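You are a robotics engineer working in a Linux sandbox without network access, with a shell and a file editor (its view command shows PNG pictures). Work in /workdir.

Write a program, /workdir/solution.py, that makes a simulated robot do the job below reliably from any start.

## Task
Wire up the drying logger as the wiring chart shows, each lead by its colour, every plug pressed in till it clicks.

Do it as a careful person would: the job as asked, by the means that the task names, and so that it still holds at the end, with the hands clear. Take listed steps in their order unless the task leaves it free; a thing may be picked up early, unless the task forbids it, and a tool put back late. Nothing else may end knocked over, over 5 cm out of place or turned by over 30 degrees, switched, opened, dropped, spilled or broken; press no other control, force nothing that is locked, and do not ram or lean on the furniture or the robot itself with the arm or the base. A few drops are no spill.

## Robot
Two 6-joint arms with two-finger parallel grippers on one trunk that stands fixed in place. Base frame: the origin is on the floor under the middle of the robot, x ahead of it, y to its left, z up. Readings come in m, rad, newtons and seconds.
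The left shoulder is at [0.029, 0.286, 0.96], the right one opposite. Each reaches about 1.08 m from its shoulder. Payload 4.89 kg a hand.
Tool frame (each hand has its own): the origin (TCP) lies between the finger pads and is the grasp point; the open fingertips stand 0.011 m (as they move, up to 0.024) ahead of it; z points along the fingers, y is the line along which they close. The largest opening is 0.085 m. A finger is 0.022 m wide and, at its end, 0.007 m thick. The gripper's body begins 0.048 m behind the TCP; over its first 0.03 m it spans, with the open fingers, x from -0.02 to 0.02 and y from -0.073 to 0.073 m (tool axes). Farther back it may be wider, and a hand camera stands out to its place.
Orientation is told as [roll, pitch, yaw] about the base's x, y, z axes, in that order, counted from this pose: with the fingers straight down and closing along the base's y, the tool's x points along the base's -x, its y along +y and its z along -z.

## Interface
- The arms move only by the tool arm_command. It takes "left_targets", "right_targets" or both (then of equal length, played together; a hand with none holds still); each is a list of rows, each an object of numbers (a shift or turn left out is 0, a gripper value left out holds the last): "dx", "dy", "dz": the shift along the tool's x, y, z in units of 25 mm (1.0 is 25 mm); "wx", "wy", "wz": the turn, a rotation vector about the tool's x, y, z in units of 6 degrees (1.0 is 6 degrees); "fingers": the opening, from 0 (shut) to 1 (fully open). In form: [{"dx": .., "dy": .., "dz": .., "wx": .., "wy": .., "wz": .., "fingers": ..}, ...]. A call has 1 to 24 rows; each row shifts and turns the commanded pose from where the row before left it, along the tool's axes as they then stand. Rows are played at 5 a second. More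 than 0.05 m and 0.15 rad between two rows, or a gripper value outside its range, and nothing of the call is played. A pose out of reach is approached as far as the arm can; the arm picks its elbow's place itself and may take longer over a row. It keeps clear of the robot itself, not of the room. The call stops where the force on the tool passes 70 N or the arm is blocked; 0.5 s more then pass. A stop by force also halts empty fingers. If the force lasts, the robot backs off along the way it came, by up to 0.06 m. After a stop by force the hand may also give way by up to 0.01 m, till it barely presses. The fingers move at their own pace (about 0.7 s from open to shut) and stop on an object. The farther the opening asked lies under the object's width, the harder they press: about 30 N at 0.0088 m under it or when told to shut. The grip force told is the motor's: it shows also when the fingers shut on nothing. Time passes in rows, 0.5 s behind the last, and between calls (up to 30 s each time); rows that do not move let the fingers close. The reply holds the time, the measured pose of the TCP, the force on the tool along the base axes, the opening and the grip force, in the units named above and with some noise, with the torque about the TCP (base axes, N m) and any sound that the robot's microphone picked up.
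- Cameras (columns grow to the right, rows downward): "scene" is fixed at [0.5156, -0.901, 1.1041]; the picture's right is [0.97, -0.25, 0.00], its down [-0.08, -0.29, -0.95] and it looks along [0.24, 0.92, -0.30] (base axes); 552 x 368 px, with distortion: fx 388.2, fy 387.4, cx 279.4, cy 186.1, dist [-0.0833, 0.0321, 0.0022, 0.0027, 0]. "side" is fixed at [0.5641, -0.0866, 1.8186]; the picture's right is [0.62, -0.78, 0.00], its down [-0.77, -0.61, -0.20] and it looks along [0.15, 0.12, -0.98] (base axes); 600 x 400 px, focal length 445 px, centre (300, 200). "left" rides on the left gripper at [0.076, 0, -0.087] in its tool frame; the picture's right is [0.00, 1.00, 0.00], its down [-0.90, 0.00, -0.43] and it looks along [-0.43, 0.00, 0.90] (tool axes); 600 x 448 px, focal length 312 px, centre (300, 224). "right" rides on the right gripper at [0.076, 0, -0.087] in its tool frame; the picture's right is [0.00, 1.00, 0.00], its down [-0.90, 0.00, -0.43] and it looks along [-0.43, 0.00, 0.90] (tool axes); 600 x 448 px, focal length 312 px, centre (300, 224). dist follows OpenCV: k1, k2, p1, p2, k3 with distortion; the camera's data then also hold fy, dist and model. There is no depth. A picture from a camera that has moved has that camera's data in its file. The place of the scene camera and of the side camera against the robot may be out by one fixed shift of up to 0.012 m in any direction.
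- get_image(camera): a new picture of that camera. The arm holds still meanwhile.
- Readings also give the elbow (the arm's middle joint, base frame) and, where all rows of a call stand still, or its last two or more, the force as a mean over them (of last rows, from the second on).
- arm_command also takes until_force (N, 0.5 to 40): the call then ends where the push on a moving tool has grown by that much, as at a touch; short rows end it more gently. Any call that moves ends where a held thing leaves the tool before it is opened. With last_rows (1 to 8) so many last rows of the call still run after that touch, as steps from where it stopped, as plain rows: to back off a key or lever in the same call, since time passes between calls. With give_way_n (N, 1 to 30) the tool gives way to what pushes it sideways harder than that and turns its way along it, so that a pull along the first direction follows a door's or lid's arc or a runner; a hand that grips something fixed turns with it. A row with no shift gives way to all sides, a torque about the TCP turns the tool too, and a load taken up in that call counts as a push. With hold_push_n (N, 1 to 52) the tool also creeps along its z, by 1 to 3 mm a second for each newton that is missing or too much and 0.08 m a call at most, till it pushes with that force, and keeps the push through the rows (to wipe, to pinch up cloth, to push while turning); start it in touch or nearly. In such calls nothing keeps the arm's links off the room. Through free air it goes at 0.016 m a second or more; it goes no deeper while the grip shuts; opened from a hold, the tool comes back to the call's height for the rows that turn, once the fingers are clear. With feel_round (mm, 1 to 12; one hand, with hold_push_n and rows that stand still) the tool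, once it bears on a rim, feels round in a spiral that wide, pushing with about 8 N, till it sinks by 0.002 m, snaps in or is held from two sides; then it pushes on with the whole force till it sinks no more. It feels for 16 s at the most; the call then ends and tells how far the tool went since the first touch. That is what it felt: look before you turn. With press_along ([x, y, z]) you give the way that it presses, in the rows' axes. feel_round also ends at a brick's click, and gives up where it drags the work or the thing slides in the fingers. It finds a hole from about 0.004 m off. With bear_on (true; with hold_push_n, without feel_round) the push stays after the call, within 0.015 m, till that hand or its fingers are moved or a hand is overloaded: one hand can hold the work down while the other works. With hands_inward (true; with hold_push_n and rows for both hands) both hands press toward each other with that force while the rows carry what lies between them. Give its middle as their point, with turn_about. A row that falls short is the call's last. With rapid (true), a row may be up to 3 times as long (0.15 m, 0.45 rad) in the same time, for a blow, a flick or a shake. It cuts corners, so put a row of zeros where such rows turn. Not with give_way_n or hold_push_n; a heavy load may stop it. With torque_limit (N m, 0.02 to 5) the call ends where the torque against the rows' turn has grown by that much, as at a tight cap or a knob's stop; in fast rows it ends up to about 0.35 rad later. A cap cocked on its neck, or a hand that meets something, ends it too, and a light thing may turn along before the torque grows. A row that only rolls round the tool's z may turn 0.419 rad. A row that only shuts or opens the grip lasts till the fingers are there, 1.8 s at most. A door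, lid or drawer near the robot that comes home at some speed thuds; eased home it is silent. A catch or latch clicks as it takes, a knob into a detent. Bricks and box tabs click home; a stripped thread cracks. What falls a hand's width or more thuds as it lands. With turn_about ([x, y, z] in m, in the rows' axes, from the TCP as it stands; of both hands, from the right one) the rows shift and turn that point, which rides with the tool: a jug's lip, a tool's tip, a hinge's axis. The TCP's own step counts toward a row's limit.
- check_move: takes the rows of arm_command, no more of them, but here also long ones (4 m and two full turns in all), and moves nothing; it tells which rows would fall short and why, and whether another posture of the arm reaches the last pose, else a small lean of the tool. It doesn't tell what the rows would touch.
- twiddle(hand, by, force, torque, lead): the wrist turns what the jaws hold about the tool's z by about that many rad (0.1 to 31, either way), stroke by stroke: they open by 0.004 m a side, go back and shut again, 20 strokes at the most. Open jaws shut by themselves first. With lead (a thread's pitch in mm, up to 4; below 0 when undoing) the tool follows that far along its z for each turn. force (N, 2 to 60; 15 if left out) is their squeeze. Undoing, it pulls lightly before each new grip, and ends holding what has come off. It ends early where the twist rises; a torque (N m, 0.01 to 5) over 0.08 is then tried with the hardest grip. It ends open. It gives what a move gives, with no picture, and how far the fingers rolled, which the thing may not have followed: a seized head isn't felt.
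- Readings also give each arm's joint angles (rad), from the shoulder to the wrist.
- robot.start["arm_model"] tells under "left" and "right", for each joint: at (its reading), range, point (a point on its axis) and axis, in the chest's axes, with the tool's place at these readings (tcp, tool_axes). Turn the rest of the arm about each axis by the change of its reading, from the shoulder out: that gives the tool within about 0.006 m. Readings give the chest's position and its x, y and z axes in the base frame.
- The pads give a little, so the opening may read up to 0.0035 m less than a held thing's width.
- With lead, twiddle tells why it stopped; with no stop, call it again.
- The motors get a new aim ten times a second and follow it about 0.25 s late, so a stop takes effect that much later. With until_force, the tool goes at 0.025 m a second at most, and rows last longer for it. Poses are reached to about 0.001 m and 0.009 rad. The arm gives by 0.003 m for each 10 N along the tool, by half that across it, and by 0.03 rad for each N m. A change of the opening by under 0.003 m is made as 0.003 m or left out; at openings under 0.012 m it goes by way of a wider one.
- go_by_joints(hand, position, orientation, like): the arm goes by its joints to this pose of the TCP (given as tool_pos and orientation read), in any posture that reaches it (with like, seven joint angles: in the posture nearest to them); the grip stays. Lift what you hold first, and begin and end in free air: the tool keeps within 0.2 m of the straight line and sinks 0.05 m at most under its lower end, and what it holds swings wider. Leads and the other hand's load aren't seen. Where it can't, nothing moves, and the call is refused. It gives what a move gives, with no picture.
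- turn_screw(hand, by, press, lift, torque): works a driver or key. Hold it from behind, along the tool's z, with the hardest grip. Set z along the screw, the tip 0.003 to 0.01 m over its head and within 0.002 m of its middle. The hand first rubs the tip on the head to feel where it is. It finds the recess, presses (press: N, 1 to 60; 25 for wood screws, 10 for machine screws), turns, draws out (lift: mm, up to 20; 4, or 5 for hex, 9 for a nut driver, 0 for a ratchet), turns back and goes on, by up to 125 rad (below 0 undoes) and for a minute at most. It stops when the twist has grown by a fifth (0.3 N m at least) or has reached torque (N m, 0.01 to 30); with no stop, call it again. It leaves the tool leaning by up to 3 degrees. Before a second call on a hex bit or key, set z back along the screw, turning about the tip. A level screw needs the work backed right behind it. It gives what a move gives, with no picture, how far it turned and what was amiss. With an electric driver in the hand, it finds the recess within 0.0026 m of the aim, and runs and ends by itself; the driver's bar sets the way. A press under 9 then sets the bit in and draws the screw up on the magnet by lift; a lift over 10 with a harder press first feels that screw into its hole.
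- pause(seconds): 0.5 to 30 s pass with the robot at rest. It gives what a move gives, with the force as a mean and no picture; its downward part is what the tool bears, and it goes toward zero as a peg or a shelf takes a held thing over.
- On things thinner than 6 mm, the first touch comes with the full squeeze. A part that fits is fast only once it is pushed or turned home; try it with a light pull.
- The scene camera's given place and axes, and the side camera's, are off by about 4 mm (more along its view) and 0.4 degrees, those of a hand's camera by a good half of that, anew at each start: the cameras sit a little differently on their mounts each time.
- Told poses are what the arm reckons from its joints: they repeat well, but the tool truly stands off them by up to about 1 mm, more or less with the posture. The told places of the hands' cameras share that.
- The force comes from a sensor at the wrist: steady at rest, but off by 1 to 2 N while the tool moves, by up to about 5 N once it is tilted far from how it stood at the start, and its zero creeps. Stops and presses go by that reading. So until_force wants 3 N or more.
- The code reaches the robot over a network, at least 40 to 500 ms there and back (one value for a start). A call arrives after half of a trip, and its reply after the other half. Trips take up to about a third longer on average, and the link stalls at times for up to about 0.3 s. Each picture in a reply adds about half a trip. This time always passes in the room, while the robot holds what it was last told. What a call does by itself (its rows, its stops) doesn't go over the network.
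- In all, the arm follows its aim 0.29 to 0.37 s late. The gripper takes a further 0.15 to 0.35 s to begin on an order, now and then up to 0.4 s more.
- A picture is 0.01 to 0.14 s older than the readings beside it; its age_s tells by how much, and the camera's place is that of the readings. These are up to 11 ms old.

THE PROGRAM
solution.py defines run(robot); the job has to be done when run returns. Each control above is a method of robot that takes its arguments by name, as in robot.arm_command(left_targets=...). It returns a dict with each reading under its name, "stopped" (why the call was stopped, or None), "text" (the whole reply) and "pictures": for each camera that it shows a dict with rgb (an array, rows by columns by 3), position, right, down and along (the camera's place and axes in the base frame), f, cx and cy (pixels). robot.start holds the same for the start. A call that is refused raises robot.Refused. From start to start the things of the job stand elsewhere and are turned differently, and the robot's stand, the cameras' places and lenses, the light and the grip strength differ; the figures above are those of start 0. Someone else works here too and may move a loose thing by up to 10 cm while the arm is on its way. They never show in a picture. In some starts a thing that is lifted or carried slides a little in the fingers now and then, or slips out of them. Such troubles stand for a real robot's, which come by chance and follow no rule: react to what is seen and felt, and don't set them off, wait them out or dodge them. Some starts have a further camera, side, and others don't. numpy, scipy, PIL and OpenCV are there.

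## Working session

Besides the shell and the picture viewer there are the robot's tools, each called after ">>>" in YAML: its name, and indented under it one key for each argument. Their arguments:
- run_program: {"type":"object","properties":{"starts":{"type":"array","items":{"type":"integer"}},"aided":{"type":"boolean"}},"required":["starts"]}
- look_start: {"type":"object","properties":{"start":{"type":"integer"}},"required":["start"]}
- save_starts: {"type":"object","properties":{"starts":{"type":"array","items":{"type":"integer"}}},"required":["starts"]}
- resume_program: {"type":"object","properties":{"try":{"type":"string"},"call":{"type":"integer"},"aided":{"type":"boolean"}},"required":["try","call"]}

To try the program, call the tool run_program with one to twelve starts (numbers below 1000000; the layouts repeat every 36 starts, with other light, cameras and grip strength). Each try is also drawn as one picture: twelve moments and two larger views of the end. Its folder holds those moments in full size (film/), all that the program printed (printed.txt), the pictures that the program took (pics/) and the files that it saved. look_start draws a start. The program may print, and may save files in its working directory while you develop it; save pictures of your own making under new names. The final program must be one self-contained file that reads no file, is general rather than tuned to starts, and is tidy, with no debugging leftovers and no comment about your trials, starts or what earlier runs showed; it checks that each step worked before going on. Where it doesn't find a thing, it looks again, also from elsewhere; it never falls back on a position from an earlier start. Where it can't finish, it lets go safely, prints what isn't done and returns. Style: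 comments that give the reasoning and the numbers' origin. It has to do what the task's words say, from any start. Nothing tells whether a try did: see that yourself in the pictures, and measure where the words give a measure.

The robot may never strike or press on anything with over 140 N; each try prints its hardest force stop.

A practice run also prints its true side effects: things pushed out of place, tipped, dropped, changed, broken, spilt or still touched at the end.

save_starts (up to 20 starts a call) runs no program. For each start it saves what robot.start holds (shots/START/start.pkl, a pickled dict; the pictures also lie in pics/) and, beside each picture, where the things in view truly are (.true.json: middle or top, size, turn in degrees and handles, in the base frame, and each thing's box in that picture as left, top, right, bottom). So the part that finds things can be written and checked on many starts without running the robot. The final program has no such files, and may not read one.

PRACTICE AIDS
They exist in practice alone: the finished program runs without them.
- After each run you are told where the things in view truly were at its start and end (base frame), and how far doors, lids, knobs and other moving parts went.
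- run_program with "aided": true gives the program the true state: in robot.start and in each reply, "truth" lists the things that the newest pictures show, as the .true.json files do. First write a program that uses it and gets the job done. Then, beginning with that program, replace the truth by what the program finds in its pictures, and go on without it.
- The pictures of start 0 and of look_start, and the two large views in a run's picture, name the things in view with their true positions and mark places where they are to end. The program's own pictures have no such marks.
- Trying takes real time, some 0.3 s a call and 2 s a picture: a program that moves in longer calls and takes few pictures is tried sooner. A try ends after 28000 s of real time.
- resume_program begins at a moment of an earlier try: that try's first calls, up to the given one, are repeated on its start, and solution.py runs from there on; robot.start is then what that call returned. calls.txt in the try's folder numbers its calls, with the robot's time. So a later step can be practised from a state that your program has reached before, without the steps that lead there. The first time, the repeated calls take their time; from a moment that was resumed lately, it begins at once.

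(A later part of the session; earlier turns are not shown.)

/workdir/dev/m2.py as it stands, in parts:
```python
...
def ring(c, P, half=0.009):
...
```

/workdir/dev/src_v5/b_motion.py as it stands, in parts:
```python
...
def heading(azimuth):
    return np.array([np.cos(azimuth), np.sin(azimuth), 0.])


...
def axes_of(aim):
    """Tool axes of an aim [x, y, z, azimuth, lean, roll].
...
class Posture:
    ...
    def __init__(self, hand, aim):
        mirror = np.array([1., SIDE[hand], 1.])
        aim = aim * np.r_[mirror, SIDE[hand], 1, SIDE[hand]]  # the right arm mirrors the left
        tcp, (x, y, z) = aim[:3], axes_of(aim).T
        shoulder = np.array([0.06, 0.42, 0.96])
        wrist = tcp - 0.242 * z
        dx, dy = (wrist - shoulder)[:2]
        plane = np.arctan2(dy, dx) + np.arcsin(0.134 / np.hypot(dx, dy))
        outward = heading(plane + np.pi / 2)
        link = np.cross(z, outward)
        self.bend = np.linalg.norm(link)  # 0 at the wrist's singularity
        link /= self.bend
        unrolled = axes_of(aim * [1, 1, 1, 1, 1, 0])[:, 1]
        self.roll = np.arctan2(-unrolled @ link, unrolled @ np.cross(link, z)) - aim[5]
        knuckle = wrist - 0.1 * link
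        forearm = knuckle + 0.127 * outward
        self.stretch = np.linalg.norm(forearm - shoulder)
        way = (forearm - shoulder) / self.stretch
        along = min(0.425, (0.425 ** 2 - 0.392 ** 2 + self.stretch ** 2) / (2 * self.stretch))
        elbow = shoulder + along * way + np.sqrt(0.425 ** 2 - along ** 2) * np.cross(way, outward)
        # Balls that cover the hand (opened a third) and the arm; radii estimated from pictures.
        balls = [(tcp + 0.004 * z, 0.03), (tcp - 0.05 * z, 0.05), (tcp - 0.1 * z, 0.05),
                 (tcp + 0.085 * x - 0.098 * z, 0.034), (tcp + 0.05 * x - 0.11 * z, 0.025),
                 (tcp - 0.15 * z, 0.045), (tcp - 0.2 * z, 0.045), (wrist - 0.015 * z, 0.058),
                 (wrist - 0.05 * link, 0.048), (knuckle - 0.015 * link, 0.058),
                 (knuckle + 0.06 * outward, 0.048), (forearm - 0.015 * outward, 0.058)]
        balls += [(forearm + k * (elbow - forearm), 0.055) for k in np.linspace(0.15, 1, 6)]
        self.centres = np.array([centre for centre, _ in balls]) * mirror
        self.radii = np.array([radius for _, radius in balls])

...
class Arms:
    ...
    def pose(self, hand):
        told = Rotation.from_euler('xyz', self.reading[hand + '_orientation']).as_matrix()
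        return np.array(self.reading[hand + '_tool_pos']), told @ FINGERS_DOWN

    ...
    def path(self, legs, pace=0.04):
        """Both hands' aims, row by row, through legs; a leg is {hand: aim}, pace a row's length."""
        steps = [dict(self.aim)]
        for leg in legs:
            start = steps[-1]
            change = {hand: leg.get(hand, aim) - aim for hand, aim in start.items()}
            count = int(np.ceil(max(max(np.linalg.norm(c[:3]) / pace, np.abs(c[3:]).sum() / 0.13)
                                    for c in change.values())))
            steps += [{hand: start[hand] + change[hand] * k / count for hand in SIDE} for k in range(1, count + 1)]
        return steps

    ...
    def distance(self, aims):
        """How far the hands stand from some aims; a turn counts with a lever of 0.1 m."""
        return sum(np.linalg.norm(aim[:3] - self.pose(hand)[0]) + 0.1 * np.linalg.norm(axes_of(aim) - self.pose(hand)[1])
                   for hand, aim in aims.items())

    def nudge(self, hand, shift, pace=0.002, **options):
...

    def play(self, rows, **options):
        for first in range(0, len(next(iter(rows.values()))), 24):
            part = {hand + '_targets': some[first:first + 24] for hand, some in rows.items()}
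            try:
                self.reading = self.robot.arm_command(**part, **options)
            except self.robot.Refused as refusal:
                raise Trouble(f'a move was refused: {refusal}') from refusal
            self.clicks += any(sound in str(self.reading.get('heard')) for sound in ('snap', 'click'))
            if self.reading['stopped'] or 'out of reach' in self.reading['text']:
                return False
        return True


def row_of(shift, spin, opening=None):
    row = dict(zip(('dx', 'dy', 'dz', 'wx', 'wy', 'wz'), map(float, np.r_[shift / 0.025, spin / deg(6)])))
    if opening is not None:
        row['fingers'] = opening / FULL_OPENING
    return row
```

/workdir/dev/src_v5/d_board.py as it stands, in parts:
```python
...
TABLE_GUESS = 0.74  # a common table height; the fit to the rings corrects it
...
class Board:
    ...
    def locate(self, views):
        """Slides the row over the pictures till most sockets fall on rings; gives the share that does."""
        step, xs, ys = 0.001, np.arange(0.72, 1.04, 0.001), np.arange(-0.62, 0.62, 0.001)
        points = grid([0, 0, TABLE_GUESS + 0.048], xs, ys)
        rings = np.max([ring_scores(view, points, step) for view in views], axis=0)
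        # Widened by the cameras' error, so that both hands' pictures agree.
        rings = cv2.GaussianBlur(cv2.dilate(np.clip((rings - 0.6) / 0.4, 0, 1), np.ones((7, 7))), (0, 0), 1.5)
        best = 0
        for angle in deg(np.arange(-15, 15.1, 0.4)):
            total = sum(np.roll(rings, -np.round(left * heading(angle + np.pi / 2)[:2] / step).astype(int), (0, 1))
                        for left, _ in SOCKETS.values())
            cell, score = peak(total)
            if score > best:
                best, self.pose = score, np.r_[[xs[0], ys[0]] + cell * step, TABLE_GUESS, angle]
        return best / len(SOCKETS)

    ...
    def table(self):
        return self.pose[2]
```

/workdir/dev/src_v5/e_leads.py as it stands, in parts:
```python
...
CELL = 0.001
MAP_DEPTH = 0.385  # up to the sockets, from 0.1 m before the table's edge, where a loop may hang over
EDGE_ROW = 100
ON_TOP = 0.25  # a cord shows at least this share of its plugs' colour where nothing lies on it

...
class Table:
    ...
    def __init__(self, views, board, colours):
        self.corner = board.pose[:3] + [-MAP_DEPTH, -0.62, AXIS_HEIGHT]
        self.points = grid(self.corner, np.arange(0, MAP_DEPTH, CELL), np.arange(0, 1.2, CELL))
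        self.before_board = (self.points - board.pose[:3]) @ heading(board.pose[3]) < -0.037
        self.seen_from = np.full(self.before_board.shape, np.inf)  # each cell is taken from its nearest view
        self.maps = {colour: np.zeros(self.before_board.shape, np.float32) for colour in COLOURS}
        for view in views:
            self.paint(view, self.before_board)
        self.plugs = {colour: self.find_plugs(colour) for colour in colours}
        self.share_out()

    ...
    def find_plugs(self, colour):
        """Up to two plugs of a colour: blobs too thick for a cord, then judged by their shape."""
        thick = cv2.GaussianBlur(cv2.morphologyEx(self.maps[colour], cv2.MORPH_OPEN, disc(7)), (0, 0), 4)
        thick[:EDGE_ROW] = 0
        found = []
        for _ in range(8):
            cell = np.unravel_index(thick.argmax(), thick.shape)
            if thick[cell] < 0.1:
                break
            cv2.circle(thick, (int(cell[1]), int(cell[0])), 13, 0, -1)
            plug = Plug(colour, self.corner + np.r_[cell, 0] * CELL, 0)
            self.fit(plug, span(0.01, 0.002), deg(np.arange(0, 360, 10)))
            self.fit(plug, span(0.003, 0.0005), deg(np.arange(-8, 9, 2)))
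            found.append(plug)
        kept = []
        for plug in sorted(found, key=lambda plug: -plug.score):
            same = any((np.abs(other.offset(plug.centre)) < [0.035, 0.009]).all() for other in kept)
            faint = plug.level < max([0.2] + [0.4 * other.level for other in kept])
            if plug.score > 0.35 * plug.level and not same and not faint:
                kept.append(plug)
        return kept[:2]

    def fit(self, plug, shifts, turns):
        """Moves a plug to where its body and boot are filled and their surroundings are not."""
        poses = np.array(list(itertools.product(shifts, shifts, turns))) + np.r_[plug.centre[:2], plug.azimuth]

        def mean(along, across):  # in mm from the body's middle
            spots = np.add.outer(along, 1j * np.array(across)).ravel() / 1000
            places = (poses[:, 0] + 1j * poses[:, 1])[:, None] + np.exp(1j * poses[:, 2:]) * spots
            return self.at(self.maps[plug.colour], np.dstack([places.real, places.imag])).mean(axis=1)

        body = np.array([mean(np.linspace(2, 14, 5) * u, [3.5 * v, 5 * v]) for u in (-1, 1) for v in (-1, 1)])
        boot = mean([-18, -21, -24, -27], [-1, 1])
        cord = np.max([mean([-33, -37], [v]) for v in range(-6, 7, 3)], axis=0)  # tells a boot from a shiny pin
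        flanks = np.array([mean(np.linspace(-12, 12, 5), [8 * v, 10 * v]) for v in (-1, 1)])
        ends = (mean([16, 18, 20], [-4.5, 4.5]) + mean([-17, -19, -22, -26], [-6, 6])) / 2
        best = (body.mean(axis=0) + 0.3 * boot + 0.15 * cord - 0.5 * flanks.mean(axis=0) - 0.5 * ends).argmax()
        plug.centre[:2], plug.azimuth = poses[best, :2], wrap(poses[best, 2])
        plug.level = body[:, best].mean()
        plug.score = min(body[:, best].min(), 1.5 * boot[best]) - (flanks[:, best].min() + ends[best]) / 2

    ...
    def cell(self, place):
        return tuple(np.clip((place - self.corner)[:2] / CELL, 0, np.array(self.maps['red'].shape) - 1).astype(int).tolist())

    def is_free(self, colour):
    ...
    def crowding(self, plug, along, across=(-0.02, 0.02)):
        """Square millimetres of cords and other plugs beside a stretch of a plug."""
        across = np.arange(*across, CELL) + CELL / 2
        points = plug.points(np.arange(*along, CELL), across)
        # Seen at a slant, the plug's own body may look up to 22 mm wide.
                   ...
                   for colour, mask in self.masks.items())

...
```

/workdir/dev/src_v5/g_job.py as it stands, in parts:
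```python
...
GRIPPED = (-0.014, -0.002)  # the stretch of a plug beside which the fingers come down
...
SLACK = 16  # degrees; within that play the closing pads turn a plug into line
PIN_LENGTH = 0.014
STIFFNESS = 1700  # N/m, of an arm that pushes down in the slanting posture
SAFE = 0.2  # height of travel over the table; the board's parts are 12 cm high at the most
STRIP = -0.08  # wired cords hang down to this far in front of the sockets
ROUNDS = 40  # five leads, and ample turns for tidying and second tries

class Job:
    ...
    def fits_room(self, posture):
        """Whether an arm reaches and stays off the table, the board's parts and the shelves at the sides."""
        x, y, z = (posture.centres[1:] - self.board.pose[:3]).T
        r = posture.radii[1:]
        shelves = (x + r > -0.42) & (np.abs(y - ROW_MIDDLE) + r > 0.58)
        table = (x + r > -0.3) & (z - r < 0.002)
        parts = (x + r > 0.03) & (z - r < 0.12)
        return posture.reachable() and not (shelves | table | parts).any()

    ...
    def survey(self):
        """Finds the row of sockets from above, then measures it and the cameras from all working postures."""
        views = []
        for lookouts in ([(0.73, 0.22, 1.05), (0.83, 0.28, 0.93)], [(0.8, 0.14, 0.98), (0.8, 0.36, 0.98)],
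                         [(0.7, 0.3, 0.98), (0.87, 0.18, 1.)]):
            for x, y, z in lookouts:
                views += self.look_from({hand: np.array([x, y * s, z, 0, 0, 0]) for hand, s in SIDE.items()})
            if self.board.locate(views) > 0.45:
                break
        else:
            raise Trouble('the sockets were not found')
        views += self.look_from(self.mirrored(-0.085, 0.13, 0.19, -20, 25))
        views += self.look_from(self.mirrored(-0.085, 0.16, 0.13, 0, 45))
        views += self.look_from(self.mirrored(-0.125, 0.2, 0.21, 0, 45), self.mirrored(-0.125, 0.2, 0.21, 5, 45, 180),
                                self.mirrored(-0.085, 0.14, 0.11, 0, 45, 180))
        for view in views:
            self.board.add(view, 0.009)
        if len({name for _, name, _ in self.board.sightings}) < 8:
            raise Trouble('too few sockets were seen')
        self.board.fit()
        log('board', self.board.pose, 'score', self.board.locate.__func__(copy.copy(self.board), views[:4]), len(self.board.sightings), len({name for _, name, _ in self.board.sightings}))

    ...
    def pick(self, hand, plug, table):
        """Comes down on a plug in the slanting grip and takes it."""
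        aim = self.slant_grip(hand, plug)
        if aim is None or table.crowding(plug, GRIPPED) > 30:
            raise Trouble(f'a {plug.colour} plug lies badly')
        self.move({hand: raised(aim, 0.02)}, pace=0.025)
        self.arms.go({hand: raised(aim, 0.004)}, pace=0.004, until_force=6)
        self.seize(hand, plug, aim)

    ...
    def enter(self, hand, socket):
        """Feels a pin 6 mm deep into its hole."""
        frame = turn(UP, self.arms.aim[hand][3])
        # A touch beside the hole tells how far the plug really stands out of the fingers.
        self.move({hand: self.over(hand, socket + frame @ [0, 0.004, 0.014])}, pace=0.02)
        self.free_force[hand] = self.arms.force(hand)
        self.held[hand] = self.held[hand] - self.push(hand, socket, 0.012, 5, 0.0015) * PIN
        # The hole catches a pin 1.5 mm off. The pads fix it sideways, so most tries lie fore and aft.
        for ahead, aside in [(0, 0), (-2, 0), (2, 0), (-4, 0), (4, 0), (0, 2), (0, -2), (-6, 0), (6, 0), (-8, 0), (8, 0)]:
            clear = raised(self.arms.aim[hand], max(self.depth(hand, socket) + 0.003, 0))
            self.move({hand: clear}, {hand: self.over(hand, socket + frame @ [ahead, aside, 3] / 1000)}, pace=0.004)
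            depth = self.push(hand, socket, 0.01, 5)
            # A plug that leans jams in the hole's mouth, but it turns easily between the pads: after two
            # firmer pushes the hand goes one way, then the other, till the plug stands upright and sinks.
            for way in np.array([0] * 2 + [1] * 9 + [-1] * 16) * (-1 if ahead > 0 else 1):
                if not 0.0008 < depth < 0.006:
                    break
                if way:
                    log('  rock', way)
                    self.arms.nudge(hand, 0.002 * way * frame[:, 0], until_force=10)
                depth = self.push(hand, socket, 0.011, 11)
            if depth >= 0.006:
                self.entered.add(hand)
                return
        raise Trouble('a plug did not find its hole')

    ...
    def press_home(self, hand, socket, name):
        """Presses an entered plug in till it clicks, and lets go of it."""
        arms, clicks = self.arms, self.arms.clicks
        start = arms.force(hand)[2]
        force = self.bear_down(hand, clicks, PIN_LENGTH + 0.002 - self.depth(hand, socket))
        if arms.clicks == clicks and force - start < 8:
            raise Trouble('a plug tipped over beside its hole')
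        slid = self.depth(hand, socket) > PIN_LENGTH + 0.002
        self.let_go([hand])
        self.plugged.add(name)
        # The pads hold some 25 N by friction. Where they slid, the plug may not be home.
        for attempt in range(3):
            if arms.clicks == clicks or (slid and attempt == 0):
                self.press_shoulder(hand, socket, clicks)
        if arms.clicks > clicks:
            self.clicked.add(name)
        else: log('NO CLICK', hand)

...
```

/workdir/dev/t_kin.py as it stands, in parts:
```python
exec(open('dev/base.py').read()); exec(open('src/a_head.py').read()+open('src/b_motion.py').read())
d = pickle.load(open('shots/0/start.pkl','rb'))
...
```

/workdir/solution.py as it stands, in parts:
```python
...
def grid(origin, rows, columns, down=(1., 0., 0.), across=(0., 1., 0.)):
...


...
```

View /workdir/runs/031_start197/film.png

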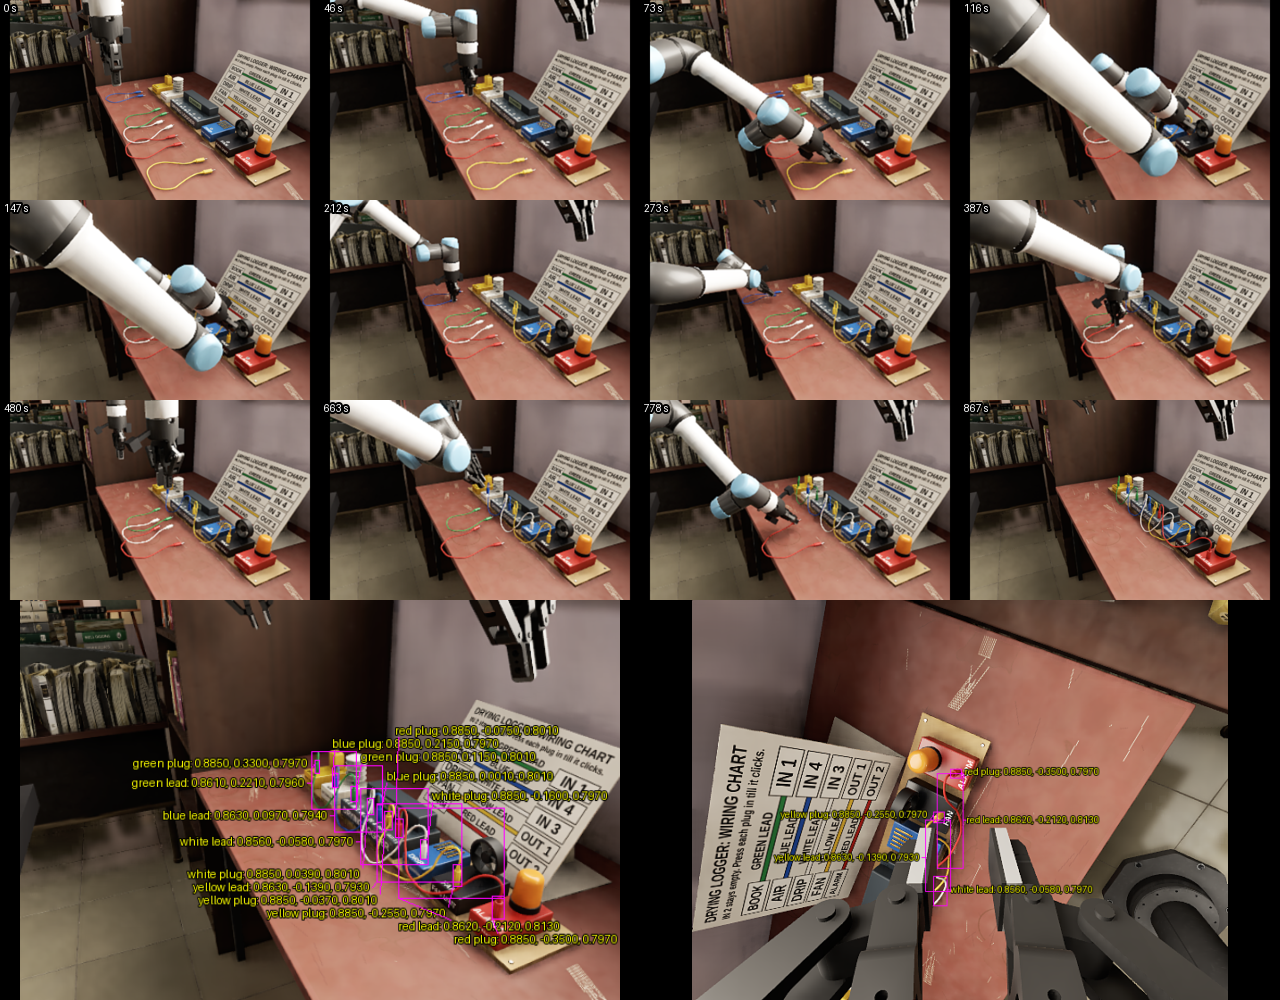

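```bash
cd /workdir && grep -h -B4 -A4 'left the tool' runs/031*/log.txt | cut -c1-170; diff <(cat src/*.py) solution.py | grep '^<' | cut -c1-150
```

```text
  bear left 7.7 13.8 0.013  [-2.   1.7]
  bear left 5.5 17.9 0.013  [-1.3  0.7]
  bear left 0.9 21.0 0.013 snap [-1.3  0.7]
  bear left -0.9 26.1 0.013  [-1.8  1.2]
   [129] 252.3 stopped stopped in row 1 (left hand): the held thing left the tool; the commanded pose is now the measured one heard None 0.0094 0.0238
  SHOULDER left [ 2.6 -0.8 27.6] [1.6 1.  1.2] 0.0097
  bear left 11.7 7.9 0.0097  [0.  0.2]
  bear left 2.0 2.7 0.013  [0.3 0.1]
--- step at call 140, clock 274.0
--
  bear right 7.5 16.2 0.013  [-1.2  0.3]
  bear right 5.7 23.1 0.013  [-1.5  0.4]
  bear right 1.4 26.0 0.013 snap [1.4 0.3]
  bear right -3.0 28.6 0.013  [ 1.  -0.2]
   [238] 475.5 stopped stopped in row 1 (right hand): the held thing left the tool; the commanded pose is now the measured one heard None 0.0238 0.0094
  SHOULDER right [-0.6  0.6 27. ] [-1.6 -2.4  3.6] 0.0094
  bear right 11.5 13.0 0.0094  [-3.2 -0.8]
  bear right -2.1 0.9 0.0184  [0.8 0.1]
--- step at call 249, clock 497.0
--
  bear left 7.7 13.6 0.0127  [-2.6  0.7]
  bear left 6.1 20.0 0.0127  [-1.   0.5]
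  bear left 1.7 23.9 0.0127 snap [-0.3 -0.1]
  bear left -2.0 26.4 0.0127  [-1.1  0.8]
   [361] 675.7 stopped stopped in row 1 (left hand): the held thing left the tool; the commanded pose is now the measured one heard None 0.0075 0.0237
  SHOULDER left [-0.3 -0.3 28. ] [-1.   1.1  1.7] 0.0081
  bear left 11.6 10.4 0.0081  [-2.   1.1]
  bear left 11.3 19.4 0.0075  [-2.7  1.2]
plugged 10 10 {'blue': 2, 'green': 2, 'white': 1, 'red': 1, 'yellow': 1} 703.1
--
  bear left 0.9 26.3 0.0128  [-0.4 -0.4]
  bear right 6.0 17.2 0.0128  [-1.8 -2.1]
  bear right 1.9 17.9 0.0128 snap [-1.9 -0.3]
  bear right -0.3 24.3 0.0128  [-0.4 -1.2]
   [76] 146.8 stopped stopped in row 1 (right hand): the held thing left the tool; the commanded pose is now the measured one heard None 0.0236 0.0088
  SHOULDER right [ 0.3  0.5 27.6] [0.6 0.6 4.2] 0.0088
  bear right 11.6 12.9 0.0088  [-1.2 -1.1]
  bear right 11.3 22.8 0.0092  [-2.6 -0.9]
--- step at call 95, clock 191.1
--
  bear right 6.8 34.7 0.0077  [-0.5  0.1]
  bear left 6.5 13.1 0.0128  [-1.9 -0.2]
  bear left 1.6 14.2 0.0128 snap [-1.8 -0.3]
  bear left -0.6 21.1 0.0128  [-0.5  1.3]
   [170] 324.5 stopped stopped in row 1 (left hand): the held thing left the tool; the commanded pose is now the measured one heard None 0.0077 0.0235
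  SHOULDER left [ 0.3  0.1 27.6] [-2.2  1.7  0.4] 0.0077
  bear left 11.6 9.6 0.0077  [-1.8  0.4]
  bear left 11.4 20.3 0.0077  [-3.1  0.2]
--- step at call 181, clock 346.3
<         log('board', self.board.pose, 'score', self.board.locate.__func__(copy.copy(self.board), views[:4]), len(self.board.sightings), len({name fo
<             if empty: log('EMPTY', empty)
<         log('  grip', self.arms.opening(hand), self.arms.reading[hand + '_grip_force'])
<         log('  top grip', aside, height, 'height', self.arms.point(hand, FINGERTIP)[2] - self.board.table)
<         log('shift', hand, plug, '->', goal)
<         log('pick', hand, plug, 'off %.0f' % np.degrees(aim[3] - plug.azimuth), 'floor %.1f' % (1000 * (arms.point(hand, CORNER)[2] - self.board.tab
<                     log('make room', hand, np.round(aim - now, 2))
<             log('ring', hand, None if ring is None else np.round((ring - sockets[hand]) * 1000, 1))
<         log('  push', hand, force, np.round((self.arms.point(hand, self.held[hand]) - socket) * 1000, 1), self.arms.force(hand)[2], self.arms.readin
<                     log('  rock', way)
<             log('  bear', hand, '%.1f' % (1000 * (arms.pose(hand)[0][2] - lowest)), forces[-1], arms.opening(hand), arms.reading.get('heard') or '',
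<         log('  SHOULDER', hand, np.round((arms.point(hand, HEEL) - socket) * 1000, 1), arms.force(hand), arms.opening(hand))
<         else: log('NO CLICK', hand)
<         log('CAUGHT', self.arms.force('left'), self.arms.force('right'), self.arms.reading['stopped'])
<         log('askew', hand, plug, goal, np.degrees(aim[5]))
<             log('  slide', goal.offset(seen.centre))
<             log('LAST RESORT')
<         log('plugs', table.plugs, 'covered', covered, 'faults', {c: {h[0]: round(float(f), 1) for h, f in self.faults(c).items()} for c in whole if 
<                 log(f'--- step at call {self.robot.n}, clock', self.arms.reading['clock'])
<                 log('TROUBLE', colour, trouble); self.show('trouble')
```

```bash
cd /workdir && cp solution.py /tmp/before.py && python - <<'EOF'
def edit(p, pairs):
    s = open(p).read()
    for a, b in pairs:
        assert s.count(a) == 1, (p, a, s.count(a))
        s = s.replace(a, b)
    open(p, 'w').write(s)

edit('src/b_motion.py', [
('''        """Both hands' aims, row by row, through legs; a leg is {hand: aim}, pace a row's length."""
''', '''        """Both hands' aims, row by row, through legs; a leg is {hand: aim}, pace a row's length.

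        A row turns by 0.13 rad at the most, which leaves room for corrections within its limit.
        """
'''),
('''        return sum(np.linalg.norm(aim[:3] - self.pose(hand)[0]) + 0.1 * np.linalg.norm(axes_of(aim) - self.pose(hand)[1])
                   for hand, aim in aims.items())
''', '''        return sum(np.linalg.norm(aim[:3] - self.pose(hand)[0])
                   + 0.1 * np.linalg.norm(axes_of(aim) - self.pose(hand)[1]) for hand, aim in aims.items())
'''),
('''    def play(self, rows, **options):
''', '''    def play(self, rows, **options):
        """Plays rows in calls of 24, the most that one takes, and counts the clicks heard meanwhile."""
'''),
('''def row_of(shift, spin, opening=None):
''', '''def row_of(shift, spin, opening=None):
    """A row in the interface's units of 25 mm and 6 degrees."""
'''),
])
edit('src/d_board.py', [
('''        step, xs, ys = 0.001, np.arange(0.72, 1.04, 0.001), np.arange(-0.62, 0.62, 0.001)
        points = grid([0, 0, TABLE_GUESS + 0.048], xs, ys)
''', '''        # The search covers the far part of the arms' reach, at the sockets' mean height.
        step, xs, ys = 0.001, np.arange(0.72, 1.04, 0.001), np.arange(-0.62, 0.62, 0.001)
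        points = grid([0, 0, TABLE_GUESS + 0.048], xs, ys)
'''),
])
edit('src/e_leads.py', [
('''        self.before_board = (self.points - board.pose[:3]) @ heading(board.pose[3]) < -0.037
''', '''        self.before_board = (self.points - board.pose[:3]) @ heading(board.pose[3]) < -BOARD_MARGIN
'''),
('''EDGE_ROW = 100
''', '''EDGE_ROW = 100  # the map's row at that edge
BOARD_MARGIN = 0.037  # the board and its coloured housings reach this far in front of the sockets
'''),
('''        return tuple(np.clip((place - self.corner)[:2] / CELL, 0, np.array(self.maps['red'].shape) - 1).astype(int).tolist())
''', '''        last = np.array(self.seen_from.shape) - 1
        return tuple(np.clip((place - self.corner)[:2] / CELL, 0, last).astype(int).tolist())
'''),
('''        kept = []
        for plug in sorted(found''', '''        # A plug fills over a third of its pattern; a glint or a scratch is far fainter than a plug.
        kept = []
        for plug in sorted(found'''),
('''        """Moves a plug to where its body and boot are filled and their surroundings are not."""
''', '''        """Moves a plug to where its body and boot are filled and their surroundings are not.

        Its level is then the strength of its colour, its score the contrast of its weakest part.
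        """
'''),
])
edit('src/g_job.py', [
('''        r = posture.radii[1:]
        shelves =''', '''        r = posture.radii[1:]
        # The furniture's places are measured from the sockets, with 1 to 2 cm to spare.
        shelves ='''),
('''        views = []
        for lookouts in ([(0.73''', '''        views = []
        # From 0.2 to 0.3 m over a table the two cameras cover a metre's width and still resolve a ring.
        for lookouts in ([(0.73'''),
('''            if self.board.locate(views) > 0.45:
''', '''            if self.board.locate(views) > 0.45:  # five of the eleven sockets; no chance pattern fits so many
'''),
('''        # The hole catches a pin 1.5 mm off. The pads fix it sideways, so most tries lie fore and aft.
        for ahead, aside in [(0, 0), (-2, 0), (2, 0), (-4, 0), (4, 0), (0, 2), (0, -2), (-6, 0), (6, 0), (-8, 0), (8, 0)]:
''', '''        for ahead, aside in PROBES:
'''),
('''PIN_LENGTH = 0.014
''', '''PIN_LENGTH = 0.014
# Where a pin feels for its hole, in mm ahead and aside. The hole catches a pin that is 1.5 mm off;
# the pads fix a plug sideways, so most places lie fore and aft.
PROBES = [(0, 0), (-2, 0), (2, 0), (-4, 0), (4, 0), (0, 2), (0, -2), (-6, 0), (6, 0), (-8, 0), (8, 0)]
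'''),
('''        if aim is None or table.crowding(plug, GRIPPED) > 30:
''', '''        if aim is None or table.crowding(plug, GRIPPED) > 30:  # half of a cord that runs right beside it
'''),
('''        if arms.clicks == clicks and force - start < 8:
''', '''        if arms.clicks == clicks and force - start < 8:  # in its hole a plug either resists or clicks
'''),
])
EOF
dev/build.sh final; awk 'length>120{print FILENAME": "FNR": "length}' solution.py
python - <<'EOF'
import ast,re
src=open('/workdir/solution.py').read(); t=ast.parse(src)
defs=[n.name for n in ast.walk(t) if isinstance(n,(ast.FunctionDef,ast.ClassDef))]+[x.id for n in t.body if isinstance(n,ast.Assign) for x in n.targets if isinstance(x,ast.Name)]
for d in defs:
    if len(re.findall(r'\b'+d+r'\b',src))<2: print('unused',d)
for f in ast.walk(t):
    if isinstance(f,ast.FunctionDef):
        st={n.id for n in ast.walk(f) if isinstance(n,ast.Name) and isinstance(n.ctx,ast.Store)}|{a.arg for a in f.args.args}
        ld={n.id for n in ast.walk(f) if isinstance(n,ast.Name) and isinstance(n.ctx,ast.Load)}
        if st-ld-{'_','self'}: print(f.name, st-ld)
attrs=set(re.findall(r'self\.(\w+)',src))
for a in attrs:
    if len(re.findall(r'\.'+a+r'\b',src))<2 and a not in defs: print('attr',a)
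print(re.findall(r'.*(?:open\(|pickle|truth|log\(|trial|earlier|\bstart \d).*',src))
EOF
sed -n 1,12p solution.py; grep -n "shelves" -B3 -A3 dev/fake.py | head -30
```

```text
1312 solution.py
unused run
__init__ {'_', 'y'}
['        The rows start from the measured pose, which takes out what earlier moves left over.']
"""Wires up the drying logger: five leads, ten plugs.

The hand cameras find the row of sockets and the leads. Each hand takes one plug of a lead, so the
cord never drags. The fingers lean by 45 degrees as they grip; half a turn of the wrist then swings
the pin from level to straight down. The pin is felt into its hole and pressed till it clicks.
Plugs that lie crowded, crossed or out of reach are first moved to a better place.

Lengths are in metres, angles in radians, forces in newtons, places in the base frame.
"""
import itertools
from functools import partial
```

```bash
cd /workdir && python - <<'EOF'
def edit(p, pairs):
    s = open(p).read()
    for a, b in pairs:
        assert s.count(a) == 1, (p, a, s.count(a))
        s = s.replace(a, b)
    open(p, 'w').write(s)
edit('src/g_job.py', [
("        # The furniture's places are measured from the sockets, with 1 to 2 cm to spare.\n", "        # The furniture's bounds, counted from the sockets, are measured in pictures.\n"),
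("  # five of the eleven sockets; no chance pattern fits so many\n", "  # five of the eleven sockets\n"),
])
edit('src/b_motion.py', [("tcp, (x, y, z) = aim[:3], axes_of(aim).T", "tcp, (x, _, z) = aim[:3], axes_of(aim).T")])
EOF
dev/build.sh final; diff /tmp/before.py solution.py; md5sum solution.py
```

```text
1312 solution.py
80c80
<         tcp, (x, y, z) = aim[:3], axes_of(aim).T
---
>         tcp, (x, _, z) = aim[:3], axes_of(aim).T
152c152,155
<         """Both hands' aims, row by row, through legs; a leg is {hand: aim}, pace a row's length."""
---
>         """Both hands' aims, row by row, through legs; a leg is {hand: aim}, pace a row's length.
> 
>         A row turns by 0.13 rad at the most, which leaves room for corrections within its limit.
>         """
187,188c190,191
<         return sum(np.linalg.norm(aim[:3] - self.pose(hand)[0]) + 0.1 * np.linalg.norm(axes_of(aim) - self.pose(hand)[1])
<                    for hand, aim in aims.items())
---
>         return sum(np.linalg.norm(aim[:3] - self.pose(hand)[0])
>                    + 0.1 * np.linalg.norm(axes_of(aim) - self.pose(hand)[1]) for hand, aim in aims.items())
203a207
>         """Plays rows in calls of 24, the most that one takes, and counts the clicks heard meanwhile."""
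216a221
>     """A row in the interface's units of 25 mm and 6 degrees."""
330a336
>         # The search covers the far part of the arms' reach, at the sockets' mean height.
381c387,388
< EDGE_ROW = 100
---
> EDGE_ROW = 100  # the map's row at that edge
> BOARD_MARGIN = 0.037  # the board and its coloured housings reach this far in front of the sockets
432c439
<         self.before_board = (self.points - board.pose[:3]) @ heading(board.pose[3]) < -0.037
---
>         self.before_board = (self.points - board.pose[:3]) @ heading(board.pose[3]) < -BOARD_MARGIN
487a495
>         # A plug fills over a third of its pattern; a glint or a scratch is far fainter than a plug.
497c505,508
<         """Moves a plug to where its body and boot are filled and their surroundings are not."""
---
>         """Moves a plug to where its body and boot are filled and their surroundings are not.
> 
>         Its level is then the strength of its colour, its score the contrast of its weakest part.
>         """
553c564,565
<         return tuple(np.clip((place - self.corner)[:2] / CELL, 0, np.array(self.maps['red'].shape) - 1).astype(int).tolist())
---
>         last = np.array(self.seen_from.shape) - 1
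>         return tuple(np.clip((place - self.corner)[:2] / CELL, 0, last).astype(int).tolist())
612a625,627
> # Where a pin feels for its hole, in mm ahead and aside. The hole catches a pin that is 1.5 mm off;
> # the pads fix a plug sideways, so most places lie fore and aft.
> PROBES = [(0, 0), (-2, 0), (2, 0), (-4, 0), (4, 0), (0, 2), (0, -2), (-6, 0), (6, 0), (-8, 0), (8, 0)]
647a663
>         # The furniture's bounds, counted from the sockets, are measured in pictures.
714a731
>         # From 0.2 to 0.3 m over a table the two cameras cover a metre's width and still resolve a ring.
719c736
<             if self.board.locate(views) > 0.45:
---
>             if self.board.locate(views) > 0.45:  # five of the eleven sockets
900c917
<         if aim is None or table.crowding(plug, GRIPPED) > 30:
---
>         if aim is None or table.crowding(plug, GRIPPED) > 30:  # half of a cord that runs right beside it
1005,1006c1022
<         # The hole catches a pin 1.5 mm off. The pads fix it sideways, so most tries lie fore and aft.
<         for ahead, aside in [(0, 0), (-2, 0), (2, 0), (-4, 0), (4, 0), (0, 2), (0, -2), (-6, 0), (6, 0), (-8, 0), (8, 0)]:
---
>         for ahead, aside in PROBES:
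1056c1072
<         if arms.clicks == clicks and force - start < 8:
---
>         if arms.clicks == clicks and force - start < 8:  # in its hole a plug either resists or clicks
7033b0637b66463b2b7127f342c082e0  solution.py
```

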